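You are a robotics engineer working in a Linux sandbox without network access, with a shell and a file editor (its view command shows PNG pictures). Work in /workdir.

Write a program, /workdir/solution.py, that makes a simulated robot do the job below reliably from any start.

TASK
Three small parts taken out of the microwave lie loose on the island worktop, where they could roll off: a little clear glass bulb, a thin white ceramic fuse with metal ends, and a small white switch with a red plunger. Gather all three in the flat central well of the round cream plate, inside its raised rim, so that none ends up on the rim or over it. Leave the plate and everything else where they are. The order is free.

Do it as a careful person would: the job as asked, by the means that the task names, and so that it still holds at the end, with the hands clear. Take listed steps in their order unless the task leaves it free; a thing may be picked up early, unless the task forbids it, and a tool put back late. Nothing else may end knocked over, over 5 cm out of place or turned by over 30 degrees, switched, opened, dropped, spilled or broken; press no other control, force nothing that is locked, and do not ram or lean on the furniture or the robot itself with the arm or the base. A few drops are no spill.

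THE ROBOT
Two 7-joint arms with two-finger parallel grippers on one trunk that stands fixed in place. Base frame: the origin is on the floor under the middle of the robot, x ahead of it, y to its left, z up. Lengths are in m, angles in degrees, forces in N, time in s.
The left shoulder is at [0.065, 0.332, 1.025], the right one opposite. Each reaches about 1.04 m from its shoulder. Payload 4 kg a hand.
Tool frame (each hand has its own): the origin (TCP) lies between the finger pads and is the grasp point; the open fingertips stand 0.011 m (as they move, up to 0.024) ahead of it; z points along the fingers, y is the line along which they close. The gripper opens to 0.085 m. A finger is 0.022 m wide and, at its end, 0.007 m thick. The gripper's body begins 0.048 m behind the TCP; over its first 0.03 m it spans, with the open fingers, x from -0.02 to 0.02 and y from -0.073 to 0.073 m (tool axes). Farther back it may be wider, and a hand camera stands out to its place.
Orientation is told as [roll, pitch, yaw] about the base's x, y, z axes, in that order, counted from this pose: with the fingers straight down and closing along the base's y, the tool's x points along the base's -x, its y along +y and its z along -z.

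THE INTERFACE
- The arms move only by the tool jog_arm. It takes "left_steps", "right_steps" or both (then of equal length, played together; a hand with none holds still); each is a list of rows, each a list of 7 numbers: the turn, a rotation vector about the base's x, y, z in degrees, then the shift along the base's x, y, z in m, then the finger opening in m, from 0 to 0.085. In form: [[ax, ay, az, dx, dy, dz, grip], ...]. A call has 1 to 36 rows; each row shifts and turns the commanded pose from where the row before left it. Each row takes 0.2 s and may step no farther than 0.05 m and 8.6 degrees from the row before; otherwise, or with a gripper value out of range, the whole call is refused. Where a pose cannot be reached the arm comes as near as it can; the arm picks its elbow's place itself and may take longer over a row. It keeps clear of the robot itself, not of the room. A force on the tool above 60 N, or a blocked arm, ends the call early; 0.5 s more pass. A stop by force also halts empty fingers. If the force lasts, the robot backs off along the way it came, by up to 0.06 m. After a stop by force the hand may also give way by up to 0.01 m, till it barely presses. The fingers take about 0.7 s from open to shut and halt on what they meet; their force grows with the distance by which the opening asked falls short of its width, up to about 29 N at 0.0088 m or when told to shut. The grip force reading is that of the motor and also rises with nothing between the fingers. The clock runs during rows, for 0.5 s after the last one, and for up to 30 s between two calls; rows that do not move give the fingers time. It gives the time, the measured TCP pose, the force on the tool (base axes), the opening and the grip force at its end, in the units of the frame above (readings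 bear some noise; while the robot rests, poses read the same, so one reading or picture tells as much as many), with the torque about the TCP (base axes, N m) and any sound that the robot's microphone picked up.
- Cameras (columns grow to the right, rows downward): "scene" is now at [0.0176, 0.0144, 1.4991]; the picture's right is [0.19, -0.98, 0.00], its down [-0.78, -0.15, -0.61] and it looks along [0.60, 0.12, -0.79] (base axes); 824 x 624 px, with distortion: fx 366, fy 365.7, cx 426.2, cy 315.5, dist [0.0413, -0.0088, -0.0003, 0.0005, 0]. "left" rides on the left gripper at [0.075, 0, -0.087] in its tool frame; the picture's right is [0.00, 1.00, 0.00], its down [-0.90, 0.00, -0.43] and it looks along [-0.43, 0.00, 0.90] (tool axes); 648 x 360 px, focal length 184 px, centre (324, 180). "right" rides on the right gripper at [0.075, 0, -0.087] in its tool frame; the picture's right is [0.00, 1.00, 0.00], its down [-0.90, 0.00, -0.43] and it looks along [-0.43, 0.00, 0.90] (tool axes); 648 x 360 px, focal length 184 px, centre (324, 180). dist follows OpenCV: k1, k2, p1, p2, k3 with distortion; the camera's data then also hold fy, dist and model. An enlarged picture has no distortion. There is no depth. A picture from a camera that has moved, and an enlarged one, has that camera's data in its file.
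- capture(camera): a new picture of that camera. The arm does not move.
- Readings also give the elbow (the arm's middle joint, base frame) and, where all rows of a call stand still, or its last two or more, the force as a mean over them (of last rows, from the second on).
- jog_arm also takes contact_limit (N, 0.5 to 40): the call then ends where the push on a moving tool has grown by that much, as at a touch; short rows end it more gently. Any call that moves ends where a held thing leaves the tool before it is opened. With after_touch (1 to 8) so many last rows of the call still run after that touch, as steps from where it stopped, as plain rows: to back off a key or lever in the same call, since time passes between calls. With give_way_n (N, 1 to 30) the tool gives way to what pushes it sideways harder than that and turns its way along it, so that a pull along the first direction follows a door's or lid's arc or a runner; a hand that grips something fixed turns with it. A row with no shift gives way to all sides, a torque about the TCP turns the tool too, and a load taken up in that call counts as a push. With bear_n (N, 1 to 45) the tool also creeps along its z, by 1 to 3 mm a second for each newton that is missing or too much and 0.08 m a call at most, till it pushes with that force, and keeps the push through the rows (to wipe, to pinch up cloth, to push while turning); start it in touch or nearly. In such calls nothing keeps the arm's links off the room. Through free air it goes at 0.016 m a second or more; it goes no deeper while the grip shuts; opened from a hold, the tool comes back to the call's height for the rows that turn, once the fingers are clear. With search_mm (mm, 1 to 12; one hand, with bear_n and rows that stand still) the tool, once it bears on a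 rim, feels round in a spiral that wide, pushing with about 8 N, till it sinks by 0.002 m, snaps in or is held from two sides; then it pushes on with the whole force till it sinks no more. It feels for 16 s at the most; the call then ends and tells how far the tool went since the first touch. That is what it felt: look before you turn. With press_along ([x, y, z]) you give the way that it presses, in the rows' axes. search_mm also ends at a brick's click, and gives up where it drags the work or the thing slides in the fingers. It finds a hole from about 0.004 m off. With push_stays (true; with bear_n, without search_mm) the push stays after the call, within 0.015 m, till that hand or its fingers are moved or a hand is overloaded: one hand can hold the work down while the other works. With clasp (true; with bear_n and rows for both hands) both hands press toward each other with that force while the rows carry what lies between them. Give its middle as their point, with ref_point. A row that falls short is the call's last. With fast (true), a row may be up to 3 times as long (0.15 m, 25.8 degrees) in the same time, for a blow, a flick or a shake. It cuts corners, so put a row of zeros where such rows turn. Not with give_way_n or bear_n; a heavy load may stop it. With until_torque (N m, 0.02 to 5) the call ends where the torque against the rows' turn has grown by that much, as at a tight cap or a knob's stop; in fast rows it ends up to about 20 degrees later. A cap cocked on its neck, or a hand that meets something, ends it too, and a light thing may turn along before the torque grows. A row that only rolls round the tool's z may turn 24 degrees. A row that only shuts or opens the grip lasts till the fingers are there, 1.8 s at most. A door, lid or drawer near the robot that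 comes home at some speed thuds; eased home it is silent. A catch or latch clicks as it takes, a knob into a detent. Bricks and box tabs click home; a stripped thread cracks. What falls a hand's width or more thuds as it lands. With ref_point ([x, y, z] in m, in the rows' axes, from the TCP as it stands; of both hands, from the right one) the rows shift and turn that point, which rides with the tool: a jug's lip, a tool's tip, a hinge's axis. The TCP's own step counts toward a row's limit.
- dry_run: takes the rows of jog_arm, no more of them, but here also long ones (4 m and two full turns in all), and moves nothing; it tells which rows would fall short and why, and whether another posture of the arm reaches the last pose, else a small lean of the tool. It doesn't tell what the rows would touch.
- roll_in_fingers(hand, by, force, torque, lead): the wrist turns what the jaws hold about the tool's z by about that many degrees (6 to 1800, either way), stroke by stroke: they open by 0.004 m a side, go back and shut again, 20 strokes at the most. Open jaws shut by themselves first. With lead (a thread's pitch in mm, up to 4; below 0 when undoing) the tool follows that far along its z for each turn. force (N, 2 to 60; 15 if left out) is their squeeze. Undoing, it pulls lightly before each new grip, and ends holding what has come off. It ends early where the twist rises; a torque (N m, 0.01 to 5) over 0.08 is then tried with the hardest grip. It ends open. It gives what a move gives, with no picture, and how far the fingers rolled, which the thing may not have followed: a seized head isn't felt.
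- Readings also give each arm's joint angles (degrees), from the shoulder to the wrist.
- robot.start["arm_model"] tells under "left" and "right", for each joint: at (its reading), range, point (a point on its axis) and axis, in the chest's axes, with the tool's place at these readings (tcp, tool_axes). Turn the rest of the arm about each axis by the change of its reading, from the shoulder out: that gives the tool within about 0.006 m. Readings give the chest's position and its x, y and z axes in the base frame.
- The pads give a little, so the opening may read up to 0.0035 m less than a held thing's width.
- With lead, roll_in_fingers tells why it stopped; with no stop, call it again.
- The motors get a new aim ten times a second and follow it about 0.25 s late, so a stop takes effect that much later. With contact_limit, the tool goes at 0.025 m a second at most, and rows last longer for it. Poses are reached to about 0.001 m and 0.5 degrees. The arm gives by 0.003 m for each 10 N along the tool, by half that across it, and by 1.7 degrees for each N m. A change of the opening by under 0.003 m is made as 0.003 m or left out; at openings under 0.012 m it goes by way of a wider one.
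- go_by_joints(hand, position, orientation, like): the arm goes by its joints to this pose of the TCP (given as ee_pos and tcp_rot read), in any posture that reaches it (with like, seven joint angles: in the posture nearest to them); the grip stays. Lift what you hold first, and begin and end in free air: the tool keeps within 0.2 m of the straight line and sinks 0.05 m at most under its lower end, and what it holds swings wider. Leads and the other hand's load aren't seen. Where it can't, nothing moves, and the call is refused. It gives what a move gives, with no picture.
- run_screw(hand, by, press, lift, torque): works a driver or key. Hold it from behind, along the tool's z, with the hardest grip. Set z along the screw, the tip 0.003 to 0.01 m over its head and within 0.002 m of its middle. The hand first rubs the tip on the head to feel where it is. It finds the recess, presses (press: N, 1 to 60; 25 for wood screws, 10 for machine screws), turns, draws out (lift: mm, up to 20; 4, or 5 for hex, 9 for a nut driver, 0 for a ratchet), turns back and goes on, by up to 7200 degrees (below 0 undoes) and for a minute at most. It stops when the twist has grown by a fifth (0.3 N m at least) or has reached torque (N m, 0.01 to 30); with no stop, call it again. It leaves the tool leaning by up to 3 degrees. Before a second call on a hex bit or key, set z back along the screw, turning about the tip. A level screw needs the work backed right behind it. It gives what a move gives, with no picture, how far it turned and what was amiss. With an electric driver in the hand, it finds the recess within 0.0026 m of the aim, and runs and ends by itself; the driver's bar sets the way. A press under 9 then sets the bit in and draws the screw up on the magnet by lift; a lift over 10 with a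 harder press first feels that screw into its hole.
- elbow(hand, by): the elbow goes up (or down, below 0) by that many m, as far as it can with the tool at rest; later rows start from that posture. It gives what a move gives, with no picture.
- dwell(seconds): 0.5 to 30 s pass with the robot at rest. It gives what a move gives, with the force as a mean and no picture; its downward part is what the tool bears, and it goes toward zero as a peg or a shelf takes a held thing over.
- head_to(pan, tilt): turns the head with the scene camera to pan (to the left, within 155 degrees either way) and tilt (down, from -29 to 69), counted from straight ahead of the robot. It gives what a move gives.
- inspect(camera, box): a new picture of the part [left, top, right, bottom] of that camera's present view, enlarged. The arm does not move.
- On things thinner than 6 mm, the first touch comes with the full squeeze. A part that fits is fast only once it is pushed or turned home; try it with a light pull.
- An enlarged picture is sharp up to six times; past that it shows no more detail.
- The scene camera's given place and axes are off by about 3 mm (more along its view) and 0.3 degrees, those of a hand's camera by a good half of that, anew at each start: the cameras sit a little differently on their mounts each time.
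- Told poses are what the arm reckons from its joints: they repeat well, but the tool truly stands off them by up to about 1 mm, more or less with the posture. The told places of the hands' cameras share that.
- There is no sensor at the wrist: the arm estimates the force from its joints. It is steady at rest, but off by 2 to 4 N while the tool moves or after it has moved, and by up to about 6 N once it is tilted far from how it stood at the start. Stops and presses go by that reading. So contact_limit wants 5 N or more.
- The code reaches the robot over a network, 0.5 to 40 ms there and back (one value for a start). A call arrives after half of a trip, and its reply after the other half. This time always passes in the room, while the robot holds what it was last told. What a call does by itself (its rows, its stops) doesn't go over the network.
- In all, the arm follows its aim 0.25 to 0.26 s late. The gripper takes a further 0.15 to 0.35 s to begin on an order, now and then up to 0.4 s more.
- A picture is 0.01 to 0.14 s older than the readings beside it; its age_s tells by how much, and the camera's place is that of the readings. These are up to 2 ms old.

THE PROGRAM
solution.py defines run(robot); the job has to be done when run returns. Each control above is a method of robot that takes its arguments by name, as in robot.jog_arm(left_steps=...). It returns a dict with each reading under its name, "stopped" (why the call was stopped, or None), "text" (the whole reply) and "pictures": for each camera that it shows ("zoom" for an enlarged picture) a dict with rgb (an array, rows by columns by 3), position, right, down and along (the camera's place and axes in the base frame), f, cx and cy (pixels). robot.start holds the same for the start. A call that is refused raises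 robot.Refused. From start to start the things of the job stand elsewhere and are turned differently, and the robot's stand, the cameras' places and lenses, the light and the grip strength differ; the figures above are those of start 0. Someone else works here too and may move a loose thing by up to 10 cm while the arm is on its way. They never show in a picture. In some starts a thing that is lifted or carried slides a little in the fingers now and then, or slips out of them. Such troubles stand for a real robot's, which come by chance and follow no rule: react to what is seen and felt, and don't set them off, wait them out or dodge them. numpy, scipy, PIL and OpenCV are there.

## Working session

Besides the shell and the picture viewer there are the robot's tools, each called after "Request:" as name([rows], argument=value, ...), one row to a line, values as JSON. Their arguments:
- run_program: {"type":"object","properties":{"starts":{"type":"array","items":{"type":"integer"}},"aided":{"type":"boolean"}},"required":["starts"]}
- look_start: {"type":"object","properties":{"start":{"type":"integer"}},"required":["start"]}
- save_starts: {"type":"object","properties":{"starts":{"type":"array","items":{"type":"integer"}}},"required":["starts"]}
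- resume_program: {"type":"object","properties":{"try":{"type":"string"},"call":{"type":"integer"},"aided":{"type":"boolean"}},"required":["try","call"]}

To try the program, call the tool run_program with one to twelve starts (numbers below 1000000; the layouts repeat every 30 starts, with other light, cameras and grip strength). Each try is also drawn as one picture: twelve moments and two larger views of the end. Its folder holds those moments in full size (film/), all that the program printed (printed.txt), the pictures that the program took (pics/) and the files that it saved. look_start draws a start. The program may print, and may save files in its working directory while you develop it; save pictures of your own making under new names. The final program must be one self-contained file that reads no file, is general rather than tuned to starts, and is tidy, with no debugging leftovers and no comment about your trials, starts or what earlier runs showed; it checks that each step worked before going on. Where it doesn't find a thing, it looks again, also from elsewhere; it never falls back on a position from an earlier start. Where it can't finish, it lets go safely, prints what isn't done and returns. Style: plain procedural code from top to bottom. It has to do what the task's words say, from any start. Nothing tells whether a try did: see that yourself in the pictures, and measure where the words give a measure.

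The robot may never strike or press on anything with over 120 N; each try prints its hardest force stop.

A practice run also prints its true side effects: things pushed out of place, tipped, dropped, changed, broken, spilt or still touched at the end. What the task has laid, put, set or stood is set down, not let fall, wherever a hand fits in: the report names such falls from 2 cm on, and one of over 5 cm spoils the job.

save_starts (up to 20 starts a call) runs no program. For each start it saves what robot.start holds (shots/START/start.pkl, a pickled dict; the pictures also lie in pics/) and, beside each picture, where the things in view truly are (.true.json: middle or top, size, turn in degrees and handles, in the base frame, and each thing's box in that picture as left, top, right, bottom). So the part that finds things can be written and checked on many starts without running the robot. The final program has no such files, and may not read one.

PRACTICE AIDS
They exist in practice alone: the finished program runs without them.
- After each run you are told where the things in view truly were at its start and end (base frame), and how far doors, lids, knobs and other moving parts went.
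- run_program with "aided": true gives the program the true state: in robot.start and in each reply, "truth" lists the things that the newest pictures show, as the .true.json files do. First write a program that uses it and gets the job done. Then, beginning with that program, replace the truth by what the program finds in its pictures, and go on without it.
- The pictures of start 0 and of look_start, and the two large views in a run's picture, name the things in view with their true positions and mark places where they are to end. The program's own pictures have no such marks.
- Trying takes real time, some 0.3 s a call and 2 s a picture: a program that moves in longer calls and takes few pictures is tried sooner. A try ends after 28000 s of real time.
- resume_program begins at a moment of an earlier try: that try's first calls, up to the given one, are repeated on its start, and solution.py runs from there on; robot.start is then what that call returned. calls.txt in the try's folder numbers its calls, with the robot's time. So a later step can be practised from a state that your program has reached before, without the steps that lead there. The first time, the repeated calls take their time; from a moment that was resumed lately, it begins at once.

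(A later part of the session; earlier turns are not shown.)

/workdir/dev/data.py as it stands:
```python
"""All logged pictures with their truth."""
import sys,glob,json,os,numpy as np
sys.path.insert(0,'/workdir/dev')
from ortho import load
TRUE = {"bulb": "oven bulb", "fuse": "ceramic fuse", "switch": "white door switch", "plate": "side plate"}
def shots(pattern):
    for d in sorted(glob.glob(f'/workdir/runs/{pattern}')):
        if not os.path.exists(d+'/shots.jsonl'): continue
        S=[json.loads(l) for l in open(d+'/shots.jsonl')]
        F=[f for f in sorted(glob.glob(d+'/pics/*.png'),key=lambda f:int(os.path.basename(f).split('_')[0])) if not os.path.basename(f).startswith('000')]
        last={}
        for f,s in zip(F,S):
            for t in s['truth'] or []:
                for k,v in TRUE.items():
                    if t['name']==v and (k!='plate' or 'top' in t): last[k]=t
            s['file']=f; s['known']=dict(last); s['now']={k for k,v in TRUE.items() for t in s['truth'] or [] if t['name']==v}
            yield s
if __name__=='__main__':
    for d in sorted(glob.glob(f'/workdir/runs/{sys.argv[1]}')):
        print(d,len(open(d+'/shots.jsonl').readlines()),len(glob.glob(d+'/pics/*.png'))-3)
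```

```bash
cd /workdir && cat src/30_survey.py src/40_plan.py
```

```text
def find_part(pictures, name, plate):
    """The best sight of a part in these pictures, or None."""
    sights = [fit(picture, name, solid, pixel, plate) for picture in pictures for solid, pixel in spots(picture, name)]
    return max((part for part in sights if part["score"] > SURE), key=lambda part: part["score"], default=None)


# ---------------------------------------------------------------- finding the plate and the clutter

def from_above(pictures, images, grid):
    """Images that belong to the pictures, joined on a level grid, and where the grid was seen."""
    joined = np.zeros(grid.shape[:2] + images[0].shape[2:], images[0].dtype)
    inset = np.zeros(grid.shape[:2])
    for picture, image in zip(pictures, images):
        pixels = project(picture, grid).astype(np.float32)
        margin = np.minimum(pixels, np.array(image.shape[1::-1]) - 1 - pixels).min(-1)
        better = margin > inset
        joined[better] = cv2.remap(image, pixels[..., 0], pixels[..., 1], cv2.INTER_LINEAR)[better]
        inset[better] = margin[better]
    return joined, inset > 0


def find_plate(pictures, low, high):
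    """The middle of the plate, by what shows of the circle of its rim, or None."""
    pitch = 1.0 * MM
    grid = level_grid(low, high, pitch, WORKTOP + RIM_HEIGHT)
    rgb, seen = from_above(pictures, [cv2.GaussianBlur(p["rgb"], (0, 0), 0.6) for p in pictures], grid)
    light = rgb.mean(-1)
    clear = ndimage.binary_erosion(seen & (light > 0.45 * np.percentile(light, 90)), iterations=3).astype(np.float32)
    edges = edge_field(rgb, 0.8, 0.007) * clear[..., None]
    half = int(PLATE_RADIUS / pitch) + 5
    rows, columns = np.mgrid[-half:half + 1, -half:half + 1]
    radius, angle = np.hypot(rows, columns) * pitch, np.arctan2(rows, columns)
    ring = np.exp(-0.5 * ((radius - PLATE_RADIUS) / (1.2 * MM)) ** 2)

    def around(image, weight):
        return cv2.filter2D(image, -1, ring * weight / ring.sum(), borderType=cv2.BORDER_CONSTANT)

    score = around(edges[..., 0], np.cos(2 * angle)) + around(edges[..., 1], np.sin(2 * angle))
    score /= np.maximum(around(clear, 1), 0.6)
    best = np.unravel_index(np.argmax(score), score.shape)
    note("plate score %.2f, other %.2f" % (score[best], score[np.linalg.norm(grid - grid[best], axis=-1) > 0.02].max()))  # DEV
    return grid[best][:2] if score[best] > 0.42 else None


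def upright_columns(places, heights):
    """Points that fill upright columns standing on the worktop."""
    return np.vstack([np.column_stack([places, WORKTOP + heights - drop])[heights > drop]
                      for drop in np.arange(0, 0.06, 5 * MM)])


def find_clutter(pictures, low, high, plate, parts):
    """Points filling the other things on the worktop, each taken to be about as tall as it is wide."""
    pitch = 2.5 * MM
    grid = level_grid(low, high, pitch, WORKTOP)
    bare, seen = from_above(pictures, [cv2.blur(p["looks"]["bare"], (5, 5)) for p in pictures], grid)
    taken = ((bare < 0.4) & seen).astype(np.uint8)
    for points in [plate_points(plate)] + [placed(CORNERS[name], part) for name, part in parts.items()]:
        behind = at_height(pictures[0], project(pictures[0], points), WORKTOP)
        cells = (np.vstack([points, behind])[:, :2] - low)[:, ::-1] / pitch
        hull = cv2.convexHull(np.rint(cells).astype(np.int32))
        cv2.fillConvexPoly(taken, hull, 0)
        cv2.polylines(taken, [hull], True, 0, 4)
    patches, _ = ndimage.label(cv2.morphologyEx(taken, cv2.MORPH_CLOSE, np.ones((3, 3))))
    sizes = np.bincount(patches.ravel())
    sizes[np.append(patches[:3], 0)] = 0  # what joins the near border lies below the worktop's edge
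    taken = ndimage.binary_fill_holes(sizes[patches] >= 10)
    widths = 2 * pitch * ndimage.maximum_filter(ndimage.distance_transform_edt(taken), 13)
    return upright_columns(grid[taken][:, :2], np.minimum(widths[taken], 0.035))


def plate_points(plate):
    """Points on the plate's rim, from the well outward."""
    angles = np.radians(np.arange(0, 360, 2.5))
    places = np.vstack([plate + radius * np.column_stack([np.cos(angles), np.sin(angles)])
                        for radius in np.linspace(WELL_RADIUS + 6 * MM, PLATE_RADIUS - 0.1 * MM, 9)])
    return np.column_stack([places, ground(places, plate)])


def body_points(part):
    """Points all over a part."""
    pairs = [(a + (b - a) * share) for _, corners, _ in SOLIDS[part["name"]]
             for a, b in itertools.combinations(corners[::len(corners) // 12 + 1], 2) for share in (0, 0.33, 0.67, 1)]
    return placed(np.unique(np.round(np.array(pairs) / (2 * MM)), axis=0) * 2 * MM, part)


def obstacles(scene, name):
    """Everything that the hand must keep clear of while it handles this part."""
    others = [body_points(part) for other, part in scene["parts"].items() if other != name]
    return cKDTree(np.vstack([scene["clutter"], plate_points(scene["plate"])] + others))


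def room_in_well(part, plate):
    """How far a part stays inside the edge of the well; below 0 it is on the rim or outside."""
    return WELL_RADIUS - np.linalg.norm(placed(CORNERS[part["name"]], part)[:, :2] - plate, axis=1).max()


# ---------------------------------------------------------------- planning grips and places

SHOULDERS = {"left": np.array([0.063, 0.332, 1.025]), "right": np.array([0.063, -0.332, 1.025])}
WRIST_TO_TCP, LONGEST_REACH = 0.31, 0.725
PAD_HALF_WIDTH, PAD_THICKNESS = 0.011, 0.007

# Each grip is (kind, closing axis, width, points that the pads should cover, cost).
GRIPS = {
    "switch": [("ends", (1, 0, 0), 0.036, lattice([0], (-2, 0, 2), (-4, 0, 4)), 0.0),
               ("beside the plunger", (0, 1, 0), 0.010, lattice(range(-17, 10, 2), [0], range(-7, 8, 2)), 0.5),
               ("sides", (0, 0, 1), 0.016, lattice(range(-16, 10, 4), (-4, 0, 4), [0]), 0.0)],
    "fuse": [("sides", (0, 1, 0), 0.0063, lattice(range(-9, 10), [0], [0]), 0.0),
             ("ends", (1, 0, 0), 0.032, lattice([0], (-1, 0, 1), (-1, 0, 1)), 0.8)],
    "bulb": [("sides", (0, 1, 0), 0.022, lattice(range(-6, 15, 2), [0], [0]), 0.0)],
}
PLUNGER = lattice(np.linspace(-6, 2, 5), [0], np.linspace(0, 6, 4))
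PLUNGER_GAP = 2.5 * MM

# Where each part should come to lie, from the middle of the plate.  The tall bulb goes last.
SLOTS = {"switch": (0.020, 0.018), "fuse": (-0.026, 0.012), "bulb": (0.0, -0.028)}


def tool_axes(heading, tilt):
    """The tool with its fingers tilted from straight down toward a heading, the camera on top."""
    return turn("z", heading) @ turn("y", -tilt) @ np.diag([1.0, -1.0, -1.0])


def wrap(degrees):
    return (degrees + 180) % 360 - 180


def bearing(hand, point):
    x, y, _ = point - SHOULDERS[hand]
    return np.degrees(np.arctan2(y, x))


def tip_reach(opening):
    """How far the fingertips stand ahead of the TCP; they swing on parallel links."""
    return np.sqrt(0.0571 ** 2 - (opening / 2 - 0.0049) ** 2) - 0.0322


def hand_points(opening):
    """Points on the fingers and the gripper's body, in the tool frame."""
    points = []
    for back in (0, 0.005, 0.01, 0.016, 0.024, 0.034, 0.045, 0.06, 0.08, 0.1):
        outer = min(0.073, opening / 2 + PAD_THICKNESS + 0.7 * max(0, back - 0.01))
        half = np.interp(back, [0.012, 0.016, 0.06, 0.08, 0.1], [PAD_HALF_WIDTH, 0.014, 0.02, 0.02, 0.04])
        points += [(x, side * y, tip_reach(opening) - back) for x in (-half, 0, half) for side in (-1, 1)
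                   for y in np.linspace(opening / 2, outer, 3)]
    return np.array(points)


def reach_cost(hand, position, heading, tilt):
    """The strain of working at a pose and just above it; infinite out of reach."""
    wrist = position + 0.045 * UP - WRIST_TO_TCP * tool_axes(heading, tilt)[:, 2]
    distance = np.linalg.norm(wrist - SHOULDERS[hand])
    twist = abs(wrap(heading - bearing(hand, position)))
    if not 0.36 < distance < LONGEST_REACH or twist > 110:
        return np.inf
    return 10 * max(0, distance - 0.68) + 0.003 * twist


def crowding(tree, points):
    """A cost that rises from 0 as the points come nearer than 14 mm to an obstacle."""
    gap = tree.query(points, distance_upper_bound=0.02)[0].min()
    return 5 * ramp(gap, 0.014, 0.0) ** 2


def seat_pads(part, grip, axes):
    """Where the middle of the pads' front edge should be on the part, and how good that hold is."""
    kind, _, _, contacts, _ = grip
    across, ahead = np.meshgrid(np.arange(-28, 28.1, 0.5) * MM, np.arange(-12, 22.1, 0.5) * MM)

    def depths(points):
        x, _, z = (points @ part["axes"].T @ axes).T
        return np.minimum(PAD_HALF_WIDTH - np.abs(x - across[..., None]), ahead[..., None] - z)

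    foot = placed(CORNERS[part["name"]], part)[:, 2].min()
    lowest = part["centre"][2] + (across - PAD_HALF_WIDTH) * axes[2, 0] + ahead * axes[2, 2]
    allowed = lowest > foot + {"fuse": 0.0, "switch": 2 * MM, "bulb": 4 * MM}[part["name"]]
    if kind == "beside the plunger":
        allowed &= depths(PLUNGER).max(-1) < -PLUNGER_GAP
    depth = depths(contacts)
    hold = 0.5 * ramp(depth.max(-1), 0, 6 * MM) + 0.5 * ramp(depth, 0, 6 * MM).mean(-1)
    best = np.unravel_index(np.argmax(np.where(allowed, hold - 0.1 * np.abs(across), -1)), hold.shape)
    return part["centre"] + across[best] * axes[:, 0] + ahead[best] * axes[:, 2], hold[best] * allowed[best]


def grip_headings(part, axis):
    """The headings at which the fingers close along this axis of the part."""
    if part["name"] == "bulb" and part["rest"] == 0:
        return range(-120, 121, 15)
    x, y, z = part["axes"] @ axis
    return [wrap(np.degrees(np.arctan2(y, x)) + side) for side in (-90, 90)] if abs(z) < 0.4 else []


def likeness(failures, hand, position, heading, tilt):
    """About how many of the grips that failed were like this one."""
    return sum(np.exp(-(np.linalg.norm(grip["position"] - position) / 0.03) ** 2
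                      - (wrap(grip["heading"] - heading) / 30) ** 2 - ((grip["tilt"] - tilt) / 20) ** 2)
               for grip in failures if grip["hand"] == hand)


def choose_grip(name, scene, failures, present=None):
    """The best way to take a part so that it can be set in the well at the same tilt, or None."""
    part, tree = scene["parts"][name], obstacles(scene, name)
    slot = np.append(scene["plate"] + SLOTS[name], part["centre"][2] + WELL_HEIGHT)
    best = {"cost": np.inf}
    for grip, tilt in itertools.product(GRIPS[name], range(0, 66, 5)):
        kind, axis, width, _, cost = grip
        opening = width + 0.014
        for heading in grip_headings(part, axis):
            axes = tool_axes(heading, tilt)
            front, hold = seat_pads(part, grip, axes)
            position = front - tip_reach(width) * axes[:, 2]
            if hold < 0.12:
                continue
            shared = cost - 2 * hold + 0.012 * tilt + crowding(tree, hand_points(opening) @ axes.T + position)
            for hand in [present["hand"]] if present else SHOULDERS:
                outward = bearing(hand, slot)
                offset = turn("z", outward - heading) @ (position - part["centre"])
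                total = (shared + reach_cost(hand, position, heading, tilt)
                         + reach_cost(hand, slot + offset + 0.01 * tool_axes(outward, 0)[:, 0], outward, tilt)
                         + 0.7 * likeness(failures, hand, position, heading, tilt))
                if present:
                    total += 0.01 * (abs(wrap(heading - present["heading"])) + abs(tilt - present["tilt"]))
                if total < best["cost"]:
                    best = {"cost": total, "hand": hand, "kind": kind, "width": width, "opening": opening,
                            "position": position, "heading": heading, "tilt": tilt, "hold": hold}
    return best if "hand" in best else None


def choose_place(held, grip, scene):
    """The TCP position and heading that set the held part in the well with most room, or None."""
    name, tree = held["name"], obstacles(scene, held["name"])
    corners, body = placed(CORNERS[name], held), body_points(held)
    points = np.vstack([hand_points(grip["width"] + 0.009), body])
    best = (np.inf, None, None)
    outward = bearing(grip["hand"], np.append(scene["plate"], WORKTOP))
    for heading in outward + np.arange(-75, 76, 15):
        axes = tool_axes(heading, grip["tilt"])
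        middle = axes @ held["centre"]
        for x, y, _ in lattice(range(-36, 37, 6), range(-36, 37, 6), [0]):
            room = WELL_RADIUS - np.hypot(*((corners @ axes.T - middle)[:, :2] + [x, y]).T).max()
            position = np.append(scene["plate"] + [x, y] - middle[:2],
                                 WORKTOP + WELL_HEIGHT - (corners @ axes[2]).min())
            cost = 5 * ramp(room, 0.016, 0.0) ** 2 + 20 * np.linalg.norm(np.subtract(SLOTS[name], [x, y]))
            if room > 4 * MM and cost < best[0]:
                cost += reach_cost(grip["hand"], position, heading, grip["tilt"])
                cost += crowding(tree, points @ axes.T + position)
                if cost < best[0]:
                    best = (cost, position, heading)
    return best[1:] if np.isfinite(best[0]) else None


def choose_route(held, grip, start, goal, heading, scene):
    """Waypoints (position, heading) for a low carry that keeps clear of everything known."""
    tree = obstacles(scene, held["name"])
    points = np.vstack([hand_points(grip["width"]), body_points(held)])
    foot = (placed(CORNERS[held["name"]], held) @ tool_axes(0, grip["tilt"])[2]).min()
    aside = np.cross(UP, goal - start) / (np.linalg.norm(goal - start) + 1e-6)
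    halfway = grip["heading"] + wrap(heading - grip["heading"]) / 2
    routes = []
    for height, swerve in itertools.product((0.034, 0.044, 0.075), (0, 0.04, -0.04, 0.08, -0.08)):
        first, last = (np.append(end[:2], WORKTOP + height - foot) for end in (start, goal))
        route = [(first, grip["heading"]), ((first + last) / 2 + swerve * aside, halfway), (last, heading)]
        swept = [points @ tool_axes(a[1] + share * wrap(b[1] - a[1]), grip["tilt"]).T + a[0] + share * (b[0] - a[0])
                 for a, b in zip(route, route[1:]) for share in np.linspace(0, 1, 20)]
        cost = crowding(tree, np.vstack(swept)) + 20 * height + 4 * abs(swerve) - 2 * swerve * aside[0]
        if swerve:
            cost += reach_cost(grip["hand"], route[1][0] - height * UP, halfway, grip["tilt"])
        routes.append((cost, route))
    return min(routes, key=lambda entry: entry[0])[1]
```

```bash
cd /workdir && cat src/50_act.py src/90_dev.py
```

```text
# ---------------------------------------------------------------- moving

DOWN_AXES = np.diag([-1.0, 1.0, -1.0])
LOOKING_OPENING = 0.07
MOST_GOES = 6


def call(job, control, **arguments):
    """Use one of the robot's controls and keep its readings."""
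    reply = getattr(job["robot"], control)(**arguments)
    job["readings"].update(reply)
    return reply


def measured_pose(job, hand):
    angles = Rotation.from_euler("xyz", job["readings"][hand + "_tcp_rot"], degrees=True)
    return np.array(job["readings"][hand + "_ee_pos"]), angles.as_matrix() @ DOWN_AXES


def turn_between(start, end):
    return Rotation.from_matrix(end @ start.T).as_rotvec(degrees=True)


def lean_of(axes):
    """Heading and tilt of the tool."""
    return np.degrees(np.arctan2(axes[0, 1], -axes[1, 1])), np.degrees(np.arctan2(axes[2, 0], -axes[2, 2]))


def move(job, hand, position, heading, tilt, opening, speed=0.15, touch=None):
    """Go straight to a pose.  Tells "there", "touched" (with touch, a force in N) or "stopped"."""
    here, axes = measured_pose(job, hand)
    aim = job["aims"].pop(hand, None)
    if aim and np.linalg.norm(aim[0] - here) < 1.2 * MM and np.linalg.norm(turn_between(aim[1], axes)) < 0.8:
        here, axes = aim
    heading_now, tilt_now = lean_of(axes)
    swing, lean = wrap(heading - heading_now), tilt - tilt_now
    length = max(np.linalg.norm(position - here) / (0.2 * speed), np.hypot(swing, lean) / 5, 0.5)
    if touch:
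        shares = np.linspace(0, 1, int(np.ceil(length)) + 1)[1:]
    else:
        shares = (1 - np.cos(np.linspace(0, np.pi, int(np.ceil(length)) + 2)[1:])) / 2
    rows = []
    for share, step in zip(shares, np.diff(shares, prepend=0)):
        following = tool_axes(heading_now + share * swing, tilt_now + share * lean)
        rows.append([*turn_between(axes, following), *(step * (position - here)), opening])
        axes = following
    guard = {"contact_limit": touch} if touch else {}
    for first in range(0, len(rows), 36):
        reply = call(job, "jog_arm", **{hand + "_steps": np.array(rows[first:first + 36]).tolist()}, **guard)
        note("  move", hand, np.round(position, 4), "%.0f %.0f" % (heading, tilt), "err", np.round((measured_pose(job, hand)[0] - position) * 1000, 1), "J", np.round(reply[hand + "_joint angles"]), "F", reply[hand + "_contact_force"], "w", reply[hand + "_opening"], reply[hand + "_grip_force"], "t", reply["clock"], reply["stopped"], [k for k in reply if "reach" in k or "sound" in k or "heard" in k])  # DEV
        if reply["stopped"]:
            return "touched" if touch and "force on the tool" in reply["stopped"] else "stopped"
    here, reached = measured_pose(job, hand)
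    if np.linalg.norm(here - position) > 4 * MM or np.linalg.norm(turn_between(reached, axes)) > 2.5:
        return "stopped"
    job["aims"][hand] = (position, axes)
    return "there"


def shift(job, hand, offset, opening, speed=0.08, touch=None):
    """Move the tool by an offset without turning it."""
    position, axes = job["aims"].get(hand) or measured_pose(job, hand)
    return move(job, hand, position + offset, *lean_of(axes), opening, speed, touch)


def set_fingers(job, hand, opening):
    """Open or shut the fingers, wait for them and tell the opening that they reach."""
    reply = call(job, "jog_arm", **{hand + "_steps": [[0, 0, 0, 0, 0, 0, opening]] * 4})
    note("  fingers", opening, reply[hand + "_opening"], reply[hand + "_grip_force"], reply[hand + "_contact_force"], reply["stopped"])  # DEV
    return reply[hand + "_opening"]


def inward(hand, point):
    """The level direction from a point toward the shoulder."""
    return -tool_axes(bearing(hand, point), 0)[:, 0]


def park(job, hand):
    """Raise an empty hand and take it out of the head camera's view, with the elbow up."""
    side = 1 if hand == "left" else -1
    spot, heading = np.array([0.35, 0.6 * side, 1.17]), 43 * side
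    position, _ = measured_pose(job, hand)
    opening = float(np.clip(job["readings"][hand + "_opening"], 0, 0.085))
    if np.linalg.norm(position - spot) < 0.01:
        return
    if position[2] < 1.11:
        shift(job, hand, (1.13 - position[2]) * (UP + 0.7 * inward(hand, position)), opening, 0.15)
    try:
        angles = Rotation.from_matrix(tool_axes(heading, 0) @ DOWN_AXES).as_euler("xyz", degrees=True)
        job["aims"].pop(hand, None)
        call(job, "go_by_joints", hand=hand, position=spot.tolist(), orientation=angles.tolist(),
             like=[-43, 12, 0, 70, 0, 98, 0])
    except job["robot"].Refused:
        note("go_by_joints refused")  # DEV
        move(job, hand, spot, heading, 0, opening)


# ---------------------------------------------------------------- looking

# Each survey is (camera, near right corner, far left corner, number of pictures along x and y).
SURVEYS = [("scene", (0.46, -0.36), (1.10, 0.60), (2, 4)),
           ("scene", (0.42, -0.62), (1.16, 0.80), (3, 6)),
           ("left", (0.46, -0.10), (1.10, 0.65), (3, 3)),
           ("right", (0.46, -0.55), (1.10, 0.20), (3, 3))]


def enlarge(job, camera, overview, points):
    """An enlarged picture that shows these points, or None if they are out of view."""
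    pixels = project(overview, points)
    size = overview["rgb"].shape[1::-1]
    low, high = np.clip(pixels.min(0), 0, size), np.clip(pixels.max(0), 0, size)
    if min(high - low) < 20:
        return None
    picture = call(job, "inspect", camera=camera, box=[int(v) for v in (*low, *high)])["pictures"]["zoom"]
    return dict(picture, looks=looks(picture["rgb"]))


def photograph(job, camera, low, high, counts):
    """Enlarged pictures that cover an area of the worktop, by the head or from a raised hand."""
    x, y = (low + high) / 2
    if camera == "scene":
        call(job, "head_to", pan=float(np.degrees(np.arctan2(y, x))), tilt=42)
    else:
        move(job, camera, np.array([0.5, y, 1.17]), 0, 40, 0.085)
    overview = call(job, "capture", camera=camera)["pictures"][camera]
    overlap = 0.06
    tile = (high - low + (counts - 1) * overlap) / counts
    pictures = []
    for index in itertools.product(*map(range, counts)):
        x, y = low + index * (tile - overlap)
        corners = list(itertools.product((x, x + tile[0]), (y, y + tile[1]), (WORKTOP, WORKTOP + 0.03)))
        pictures.append(enlarge(job, camera, overview, corners))
    if camera != "scene":
        park(job, camera)
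    return [picture for picture in pictures if picture]


def survey(job):
    """Find the plate, the parts and the clutter, looking on until nothing is missing; None without the plate."""
    for hand in SHOULDERS:
        park(job, hand)
    plate, parts, clutter = None, {}, None
    for camera, *area in SURVEYS:
        low, high, counts = map(np.array, area)
        pictures = photograph(job, camera, low, high, counts)
        if plate is None:
            plate = find_plate(pictures, low, high)
        if plate is None:
            continue
        sights = {name: parts.get(name) or find_part(pictures, name, plate) for name in SLOTS}
        parts = {name: part for name, part in sights.items() if part}
        if camera == "scene" or clutter is None:
            clutter = find_clutter(pictures, low, high, plate, parts)
        note("survey", camera, versus(job, "plate", plate), *["\n     " + versus(job, n, p) for n, p in sights.items()])  # DEV
        if len(parts) == len(SLOTS):
            break
    return None if plate is None else {"plate": plate, "parts": parts, "clutter": clutter}


def fingertip_offset(job, hand, picture):
    """How far the hand camera sits from its told place, judged by where the fingertips show."""
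    position, axes = measured_pose(job, hand)
    opening = job["readings"][hand + "_opening"]
    light = log_colours(picture["rgb"], 0.8).mean(-1)
    shifts = np.stack(np.meshgrid(np.arange(-22, 22.1, 0.5), np.arange(-22, 22.1, 0.5)), -1).reshape(-1, 1, 2)
    found = []
    for side in (-1, 1):
        pad = np.array([(x, side * (opening / 2 + y), tip_reach(opening) - z) for x in (-PAD_HALF_WIDTH, PAD_HALF_WIDTH)
                        for y in (0, PAD_THICKNESS) for z in (0, 0.03)]) @ axes.T + position
        scale = (pad[4] - picture["position"]) @ picture["along"] / picture["f"]
        points, normals = outline_points(cv2.convexHull(project(picture, pad).astype(np.float32))[:, 0])
        tip = points[:, 1] < points[:, 1].min() + 4 * MM / scale
        outside, inside = (ndimage.map_coordinates(light, (points[tip] + step * normals[tip] + shifts).T[::-1], order=1)
                           for step in (1.2, -1.2))
        contrast = np.tanh((outside - inside) / 0.8).mean(0)
        note("    tip", side, np.round(shifts[contrast.argmax(), 0] * scale * 1000, 2), "%.2f" % contrast.max())  # DEV
        if contrast.max() < 0.25:
            return None
        found.append(shifts[contrast.argmax(), 0] * scale)
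    return -np.mean(found, axis=0) if np.abs(found[0] - found[1]).max() < 2.5 * MM else None


def trued(job, hand, picture):
    """A hand camera's picture with the camera's place corrected."""
    right, down = job["camera offsets"][hand]
    return dict(picture, position=picture["position"] + right * picture["right"] + down * picture["down"])


def look_closely(job, hand, part, plate):
    """Measure a part with the hand camera from where the hand stands; None if it is not there."""
    overview = call(job, "capture", camera=hand)["pictures"][hand]
    position, axes = measured_pose(job, hand)
    tips = lattice([11], (-50, 50), [16]) @ axes.T + position
    around = part["centre"] + lattice((-30, 30), (-30, 30), (-10, 20))
    picture = enlarge(job, hand, overview, np.vstack([tips, around]))
    offset = fingertip_offset(job, hand, picture)
    if offset is not None:
        job["camera offsets"][hand] = offset
    seen = find_part([trued(job, hand, picture)], part["name"], plate)
    note("close look", versus(job, part["name"], seen))  # DEV
    return seen


# ---------------------------------------------------------------- handling one part

def standoff(grip, distance):
    return grip["position"] - distance * tool_axes(grip["heading"], grip["tilt"])[:, 2]


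def approach(job, name, scene):
    """Bring a hand just in front of a part, measured from there.  Gives the grip, or None."""
    grip = choose_grip(name, scene, job["failures"])
    if grip is None:
        return None
    hand = grip["hand"]
    above = standoff(grip, 0.05) + 0.07 * (UP + inward(hand, grip["position"]))
    outcome = move(job, hand, above, grip["heading"], grip["tilt"], LOOKING_OPENING, 0.15)
    for look in range(5):
        note("grip", {k: np.round(v, 4).tolist() if not isinstance(v, str) else v for k, v in grip.items()})  # DEV
        if outcome == "there":
            outcome = move(job, hand, standoff(grip, 0.05), grip["heading"], grip["tilt"], LOOKING_OPENING, 0.08)
        seen = outcome == "there" and look_closely(job, hand, scene["parts"][name], scene["plate"])
        if not seen:
            job["failures"].append(grip)
            return None
        error = (seen["centre"] - scene["parts"][name]["centre"]) * [1, 1, 0]
        if np.linalg.norm(error) < 0.016:  # the head camera's error, which the neighbours share
            scene["plate"], scene["clutter"] = scene["plate"] + error[:2], scene["clutter"] + error
            scene["parts"] = {other: dict(p, centre=p["centre"] + error) for other, p in scene["parts"].items()}
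        scene["parts"][name] = seen
        former, grip = grip, choose_grip(name, scene, job["failures"], grip)
        if grip is None:
            return None
        change = np.linalg.norm(grip["position"] - former["position"])
        swing = abs(wrap(grip["heading"] - former["heading"])) + abs(grip["tilt"] - former["tilt"])
        if look > 0 and change < 3 * MM and swing < 6:
            return grip
        if change > 0.02 or swing > 20:
            shift(job, hand, 0.04 * UP + 0.02 * inward(hand, grip["position"]), LOOKING_OPENING)
    return None


def holds(job, grip):
    """Whether the fingers stand as far apart as the part is wide."""
    return -0.0042 < job["readings"][grip["hand"] + "_opening"] - grip["width"] < 0.0018


def squeeze(grip):
    return max(0.0, grip["width"] - 0.007)


def take(job, part, grip):
    """Close the fingers on a part.  Gives its pose in the tool frame, or None."""
    hand, lean = grip["hand"], (grip["heading"], grip["tilt"])
    set_fingers(job, hand, grip["opening"])
    outcome = move(job, hand, standoff(grip, 0.035), *lean, grip["opening"], 0.05)
    if outcome == "there" and part["name"] == "fuse":
        outcome = move(job, hand, grip["position"] + 3 * MM * UP, *lean, grip["opening"], 0.02, touch=8)
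        if outcome == "there" and shift(job, hand, -7 * MM * UP, grip["opening"], 0.004, touch=5) == "stopped":
            outcome = "stopped"
    elif outcome == "there":
        outcome = move(job, hand, grip["position"], *lean, grip["opening"], 0.02, touch=8)
    if outcome == "there":
        peek(job, hand)  # DEV
        set_fingers(job, hand, squeeze(grip))
        if holds(job, grip):
            position, axes = measured_pose(job, hand)
            position[2] = grip["position"][2]
            peek(job, hand)  # DEV
            return dict(part, centre=(part["centre"] - position) @ axes, axes=axes.T @ part["axes"])
    job["failures"].append(grip)
    let_go(job, grip)
    return None


def let_go(job, grip):
    """Open the fingers a little and draw them back along their length."""
    hand, opening = grip["hand"], grip["width"] + 0.009
    opening = max(opening, min(job["readings"][hand + "_opening"], 0.085))
    set_fingers(job, hand, opening)
    _, axes = measured_pose(job, hand)
    shift(job, hand, 1.5 * MM * UP, opening, 0.02)
    shift(job, hand, -0.055 * axes[:, 2], opening, 0.05)


def follow_route(job, held, grip, place, scene):
    """Carry the held part low to just above a place.  Tells whether it got there, still held."""
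    hand = grip["hand"]
    position, axes = measured_pose(job, hand)
    route = choose_route(held, dict(grip, heading=lean_of(axes)[0]), position, *place, scene)
    return all(move(job, hand, point, heading, grip["tilt"], squeeze(grip), 0.09) == "there" and holds(job, grip)
               for point, heading in route)


def carry(job, held, grip, scene):
    """Carry the held part over the well, measured again from there.  Gives its place, or None."""
    hand = grip["hand"]
    for _ in range(4):
        place = choose_place(held, grip, scene)
        if place is None or not follow_route(job, held, grip, place, scene):
            return None
        picture = trued(job, hand, call(job, "capture", camera=hand)["pictures"][hand])
        plate = find_plate([picture], scene["plate"] - 0.24, scene["plate"] + 0.24)
        note("plate from hand", versus(job, "plate", plate))  # DEV
        peek(job, hand)  # DEV
        if plate is None:
            return None
        error = np.append(plate - scene["plate"], 0)
        for name, part in scene["parts"].items():
            if room_in_well(part, scene["plate"]) > 0:
                scene["parts"][name] = dict(part, centre=part["centre"] + error)
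        scene["plate"] = plate
        if np.linalg.norm(error) < 0.016:
            return place[0] + error, place[1]
    return None


def lower(job, grip, position, heading):
    """Lower the held part at a place until it rests on something."""
    hand, lowest = grip["hand"], position[2]
    move(job, hand, np.append(position[:2], measured_pose(job, hand)[0][2]), heading, grip["tilt"], squeeze(grip), 0.05)
    for speed, z in ((0.02, lowest + 6 * MM), (0.004, lowest - 4 * MM), (0.004, lowest - 4 * MM)):
        height = measured_pose(job, hand)[0][2]
        if height > z:
            outcome = shift(job, hand, (z - height) * UP, squeeze(grip), speed, touch=5)
            if outcome == "stopped" or outcome == "touched" and measured_pose(job, hand)[0][2] < lowest + 1.5 * MM:
                return


def transfer(job, name, scene):
    """One go at taking a part and setting it in the well.  The hand ends empty."""
    grip = approach(job, name, scene)
    held = grip and take(job, scene["parts"][name], grip)
    if not held:
        return
    place = carry(job, held, grip, scene)
    if place is None and holds(job, grip):
        job["failures"].append(grip)
        place = grip["position"], grip["heading"]
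        follow_route(job, held, grip, place, scene)
    if holds(job, grip):
        lower(job, grip, *place)
    peek(job, grip["hand"])  # DEV
    let_go(job, grip)
    peek(job, grip["hand"])  # DEV


def gather(job):
    """Move parts until all are seen in the well or none can be moved any more."""
    goes = dict.fromkeys(SLOTS, 0)
    while True:
        scene = survey(job)
        if scene is None:
            print("The plate was not found.")
            return
        outside = [name for name, part in scene["parts"].items() if room_in_well(part, scene["plate"]) < 3 * MM]
        job["left"] = [name for name in SLOTS if name in outside or name not in scene["parts"]]
        outside = [name for name in outside if goes[name] < MOST_GOES]
        if not outside:
            return
        name = min(outside, key=lambda name: goes[name] // 3)
        goes[name] += 1
        transfer(job, name, scene)


def run(robot):
    job = {"robot": robot, "readings": dict(robot.start), "aims": {}, "failures": [], "left": list(SLOTS),
           "camera offsets": {hand: np.zeros(2) for hand in SHOULDERS}}
    gather(job)
    if job["left"]:
        print("Not done, not seen in the well of the plate:", ", ".join(job["left"]))
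    else:
        print("All three parts are in the well of the plate.")
    verdict(job)  # DEV




TRUE = {"bulb": "oven bulb", "fuse": "ceramic fuse", "switch": "white door switch", "plate": "side plate"}
LOG = []
def note(*a):
    LOG.append(" ".join(map(str, a))); open("log.txt", "w").write("\n".join(LOG) + "\n")
def truth(job, name):
    for t in job["readings"].get("truth") or []:
        if t["name"] == TRUE[name]: return t
def versus(job, name, part):
    t = truth(job, name)
    if part is None: return f"{name} NOT SEEN (true {t})"
    c = part if name == "plate" else part["centre"]
    s = f"{name} {np.round(c, 4)}"
    if name != "plate": s += " yaw %.0f rest %d score %.2f " % (part["yaw"], part["rest"], part["score"]) + " ".join("%s%.2f" % (k[:2], v) for k, v in sorted(part["match"].items()))
    if t:
        tc = np.array(t.get("centre", t.get("top"))); m = 180 if name == "fuse" else 360
        s += f" ERR {np.round((c - tc[:len(c)]) * 1000, 1)} tilt {t.get('tilt')}"
        if name in ("fuse", "switch"): s += " dyaw %.0f" % ((part["yaw"] - t["yaw"] + m / 2) % m - m / 2)
    return s
def peek(job, hand):
    if "truth" not in job["readings"]: return
    r = call(job, "inspect", camera=hand, box=[216, 160, 432, 280])
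    p, a = measured_pose(job, hand)
    note("  peek", [(n, t["centre"], np.round((t["centre"] - p) @ a * 1000, 1).tolist(), t["yaw"], t["tilt"]) for n in SLOTS for t in [truth(job, n)] if t and np.linalg.norm(t["centre"] - p) < 0.08])
def verdict(job):
    note("END t", job["readings"]["clock"], "failures", len(job["failures"]), "left", job["left"])
_call = call
def call(job, control, **arguments):
    reply = _call(job, control, **arguments)
    for k, p in reply.get("pictures", {}).items():
        import json
        open("shots.jsonl", "a").write(json.dumps({"cam": arguments.get("camera"), "kind": k, "f": p["f"], "cx": p["cx"], "cy": p["cy"], "position": list(p["position"]), "truth": reply.get("truth"),
            "r": {q: v for q, v in job["readings"].items() if q.endswith(("ee_pos", "tcp_rot", "opening"))}}) + "\n")
    return reply
```

```bash
cd /workdir && cat dev/test_hand.py dev/test_last.py dev/sum.py; ls runs; grep -h "^  move" runs/010/*/log.txt | awk '{print}' | grep -o "err \[[^]]*\]" | tr -d 'er[]' | python3 -c "
import sys,numpy as np
e=np.array([np.linalg.norm([float(x) for x in l.split()]) for l in sys.stdin])
print(len(e), np.histogram(e,[0,.3,.6,.9,1.2,1.5,2,3,4,10,1000]))"
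```

```text
import sys; sys.path.insert(0,'/workdir/dev')
from data import *
from show import *
note=lambda *a:None
exec(open('/workdir/src/30_survey.py').read())
SURE=0.0
def cases(pattern,name):
    last={}
    for s in shots(pattern):
        h=s['cam']
        if s['kind']=='zoom' and h!='scene' and name in s['now'] and s['r'][h+'_opening']>0.06:
            pos=np.array(s['r'][h+'_ee_pos']); d=np.linalg.norm(pos-s['known'][name]['centre']); run=s['file'].split('/')[3]
            if d<0.095 and all(np.linalg.norm(pos-q)>0.006 for q in last.setdefault(run,[])):
                last[run].append(pos); yield s
def one(a):
    s,name=a; p=load(s['file']); t=s['known'][name]; plate=np.array(s['known']['plate']['top'][:2])
    p['looks']=looks(p['rgb']); px=spots(p,name); rs=[fit(p,name,*q,plate) for q in px]; rs=[r for r in rs if 'name' in r]
    true=[r for r in rs if np.linalg.norm(r['centre']-t['centre'])<0.012]; false=[r for r in rs if np.linalg.norm(r['centre']-t['centre'])>=0.012]
    f=lambda r:'%.2f r%d '%(r['score'],r['rest'])+' '.join('%s%.2f'%(k[:2],v) for k,v in sorted(r['match'].items()))
    line=s['file'].split('/')[3][4:]+'/'+s['file'].split('/')[-1][:3]+f' n={len(px)} '
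    r=max(true,key=lambda r:r['score']) if true else None
    if r: 
        k=180 if name=='fuse' else 360
        line+=f(r)+' e=%s dy=%.0f'%(np.round((r['centre']-t['centre'])[:2]*1000,1),0 if name=='bulb' else (r['yaw']-t['yaw']+k/2)%k-k/2)
    else: line+='MISSED'
    if false: line+=' | '+f(max(false,key=lambda r:r['score']))
    part=r or lay(name,0,*t['centre'][:2],t['yaw'],plate)
    im=strip(p,part,{'bulb':['brass','wire'],'fuse':['white','metal'],'switch':['red','white']}[name],120)
    cv2.putText(im,line[:22],(2,14),0,0.5,(255,0,255),1)
    return (r['score'] if r else 0),line,im
if __name__=='__main__':
    import multiprocessing as mp
    cv2.setNumThreads(1); name=sys.argv[2]
    with mp.Pool(2) as P: R=sorted(P.map(one,[(s,name) for s in cases(sys.argv[1],name)]),key=lambda r:r[0])
    n=int(sys.argv[3]) if len(sys.argv)>3 else 10
    for r in R[:n]: print(r[1])
    print(len(R),'scores',np.round(np.percentile([r[0] for r in R],[0,10,50,90]),2))
    ims=[r[2] for r in R[:8]]; cv2.imwrite('/tmp/a.png',np.vstack([np.hstack(ims[i:i+2]) for i in range(0,len(ims)-1,2)]))
import sys; sys.path.insert(0,'/workdir/dev')
from data import *
from show import *
R=[]; prev=None
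S=list(shots(sys.argv[1]))
for s,n in zip(S,S[1:]):
    h=s['cam']
    if h=='scene' or s['kind']!='zoom' or n['cam']!=h or n['kind']!='zoom': continue
    w,w2=s['r'][h+'_opening'],n['r'][h+'_opening']
    if not(w<0.06 and 0.01<w-w2<0.0165): continue
    pos=np.array(s['r'][h+'_ee_pos']); name=min(s['now']-{'plate'},key=lambda k:np.linalg.norm(pos-s['known'][k]['centre']),default=None)
    if not name: continue
    t=s['known'][name]; p=load(s['file']); v=close_up(p,np.array(t['centre'])); rest=int(name=='switch' and t['tilt']>30)
    f=lambda q:rate(v,lay(name,rest,*q,None)); q0=np.array([*t['centre'][:2],t['yaw']])
    sc,q=climb(f,q0,[2*MM,2*MM,4],2)
    # displaced starts
    off=[climb(f,q0+[0.012*np.cos(a),0.012*np.sin(a),20],[2*MM,2*MM,4],2) for a in np.arange(0,6.2,0.8)]
    bad=max([o[0] for o,a in zip(off,np.arange(0,6.2,0.8)) if np.linalg.norm(o[1][:2]-q0[:2]-[0.012*np.cos(a),0.012*np.sin(a)])<0.005],default=0)
    part=lay(name,rest,*q,None)
    R.append((name,sc,np.round((q-q0)*[1000,1000,1],1),bad,s['file'][14:],{k[:2]:round(float(x),2) for k,x in match(v,part,'edges').items()},overlay(v,part,1)[50:250,50:250]))
ims=[]
for name in ('switch','fuse','bulb'):
    r=sorted([x for x in R if x[0]==name],key=lambda x:x[1])
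    print(name,len(r),np.round(np.percentile([x[1] for x in r],[0,20,50]),2),'shift',np.abs([x[2] for x in r]).max(0),'bad',np.round(np.percentile([x[3] for x in r],[50,90,100]),2),r[0][5])
    ims.append(np.hstack([x[6] for x in r[:7]]))
cv2.imwrite('/tmp/a.png',np.vstack(ims))
import sys,glob,re,numpy as np
for d in sorted(glob.glob(f'/workdir/runs/{sys.argv[1]}_start*'),key=lambda d:int(d.split('start')[1])):
    try: L=open(d+'/log.txt').read().split('\n')
    except Exception: print(d,'no log'); continue
    grips=[]; odd=[]; ref=None; part=None
    for i,l in enumerate(L):
        if l.startswith('grip'): g=eval(l[5:].replace('inf','1e9'))
        if l.startswith('close look'): part=l.split()[2]
        if l.startswith('  fingers'):
            if float(l.split()[3])>3: grips.append('%s/%s/t%d'%(g['hand'][0],g['kind'][:3],g['tilt'])); ref='next'
            else: ref=None
        if l.startswith('  peek'):
            P=[p for p in eval(l[7:]) if p[0]==part]
            if P and ref=='next': ref=P[0]
            elif P and ref and (np.linalg.norm(np.subtract(P[0][2],ref[2]))>2.5 or part!='fuse' and abs(P[0][4]-ref[4])>6): odd.append(f'{i} slid {part} {np.round(np.subtract(P[0][2],ref[2]),1)} tilt {ref[4]}->{P[0][4]}'); ref=P[0]
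        if 'NOT SEEN' in l: odd.append(f"{i} "+re.sub(r"'name.*?'centre'|'size.*?\], |, 'foot.*","",l).strip()[:110])
        elif ('stopped' in l and 'changed by as much' not in l) or 'refused' in l: odd.append(f"{i} "+re.sub(r'J \[.*?\]','',l)[:170])
        elif l.startswith('  move') and 'None' in l and max(map(abs,map(float,re.search(r'err \[(.*?)\]',l).group(1).split())))>3: odd.append(f'{i} short '+l[:110])
    print(d.split('/')[-1][4:], 'surveys',sum(l.startswith('survey') for l in L),' '.join(grips), *[l for l in L if l.startswith('END')])
    for o in odd[:6]: print('    ',o)
003_start3
004_start3
005_start60
005_start61
005_start62
005_start63
005_start64
005_start65
005_start66
005_start67
005_start68
005_start69
005_start70
005_start71
006_start72
006_start73
006_start74
006_start75
006_start76
006_start77
006_start78
006_start79
006_start80
006_start81
006_start82
006_start83
007_start84
007_start85
007_start86
007_start87
007_start88
007_start89
008_start25
008_start3
009_start0
009_start1
009_start10
009_start11
009_start12
009_start2
009_start4
009_start5
009_start6
009_start7
009_start8
009_start9
010_start13
010_start14
010_start15
010_start16
010_start17
010_start18
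010_start19
010_start20
010_start21
010_start22
0 (array([0, 0, 0, 0, 0, 0, 0, 0, 0, 0]), array([0.0e+00, 3.0e-01, 6.0e-01, 9.0e-01, 1.2e+00, 1.5e+00, 2.0e+00,
       3.0e+00, 4.0e+00, 1.0e+01, 1.0e+03]))grep: runs/010/*/log.txt: No such file or directory
```

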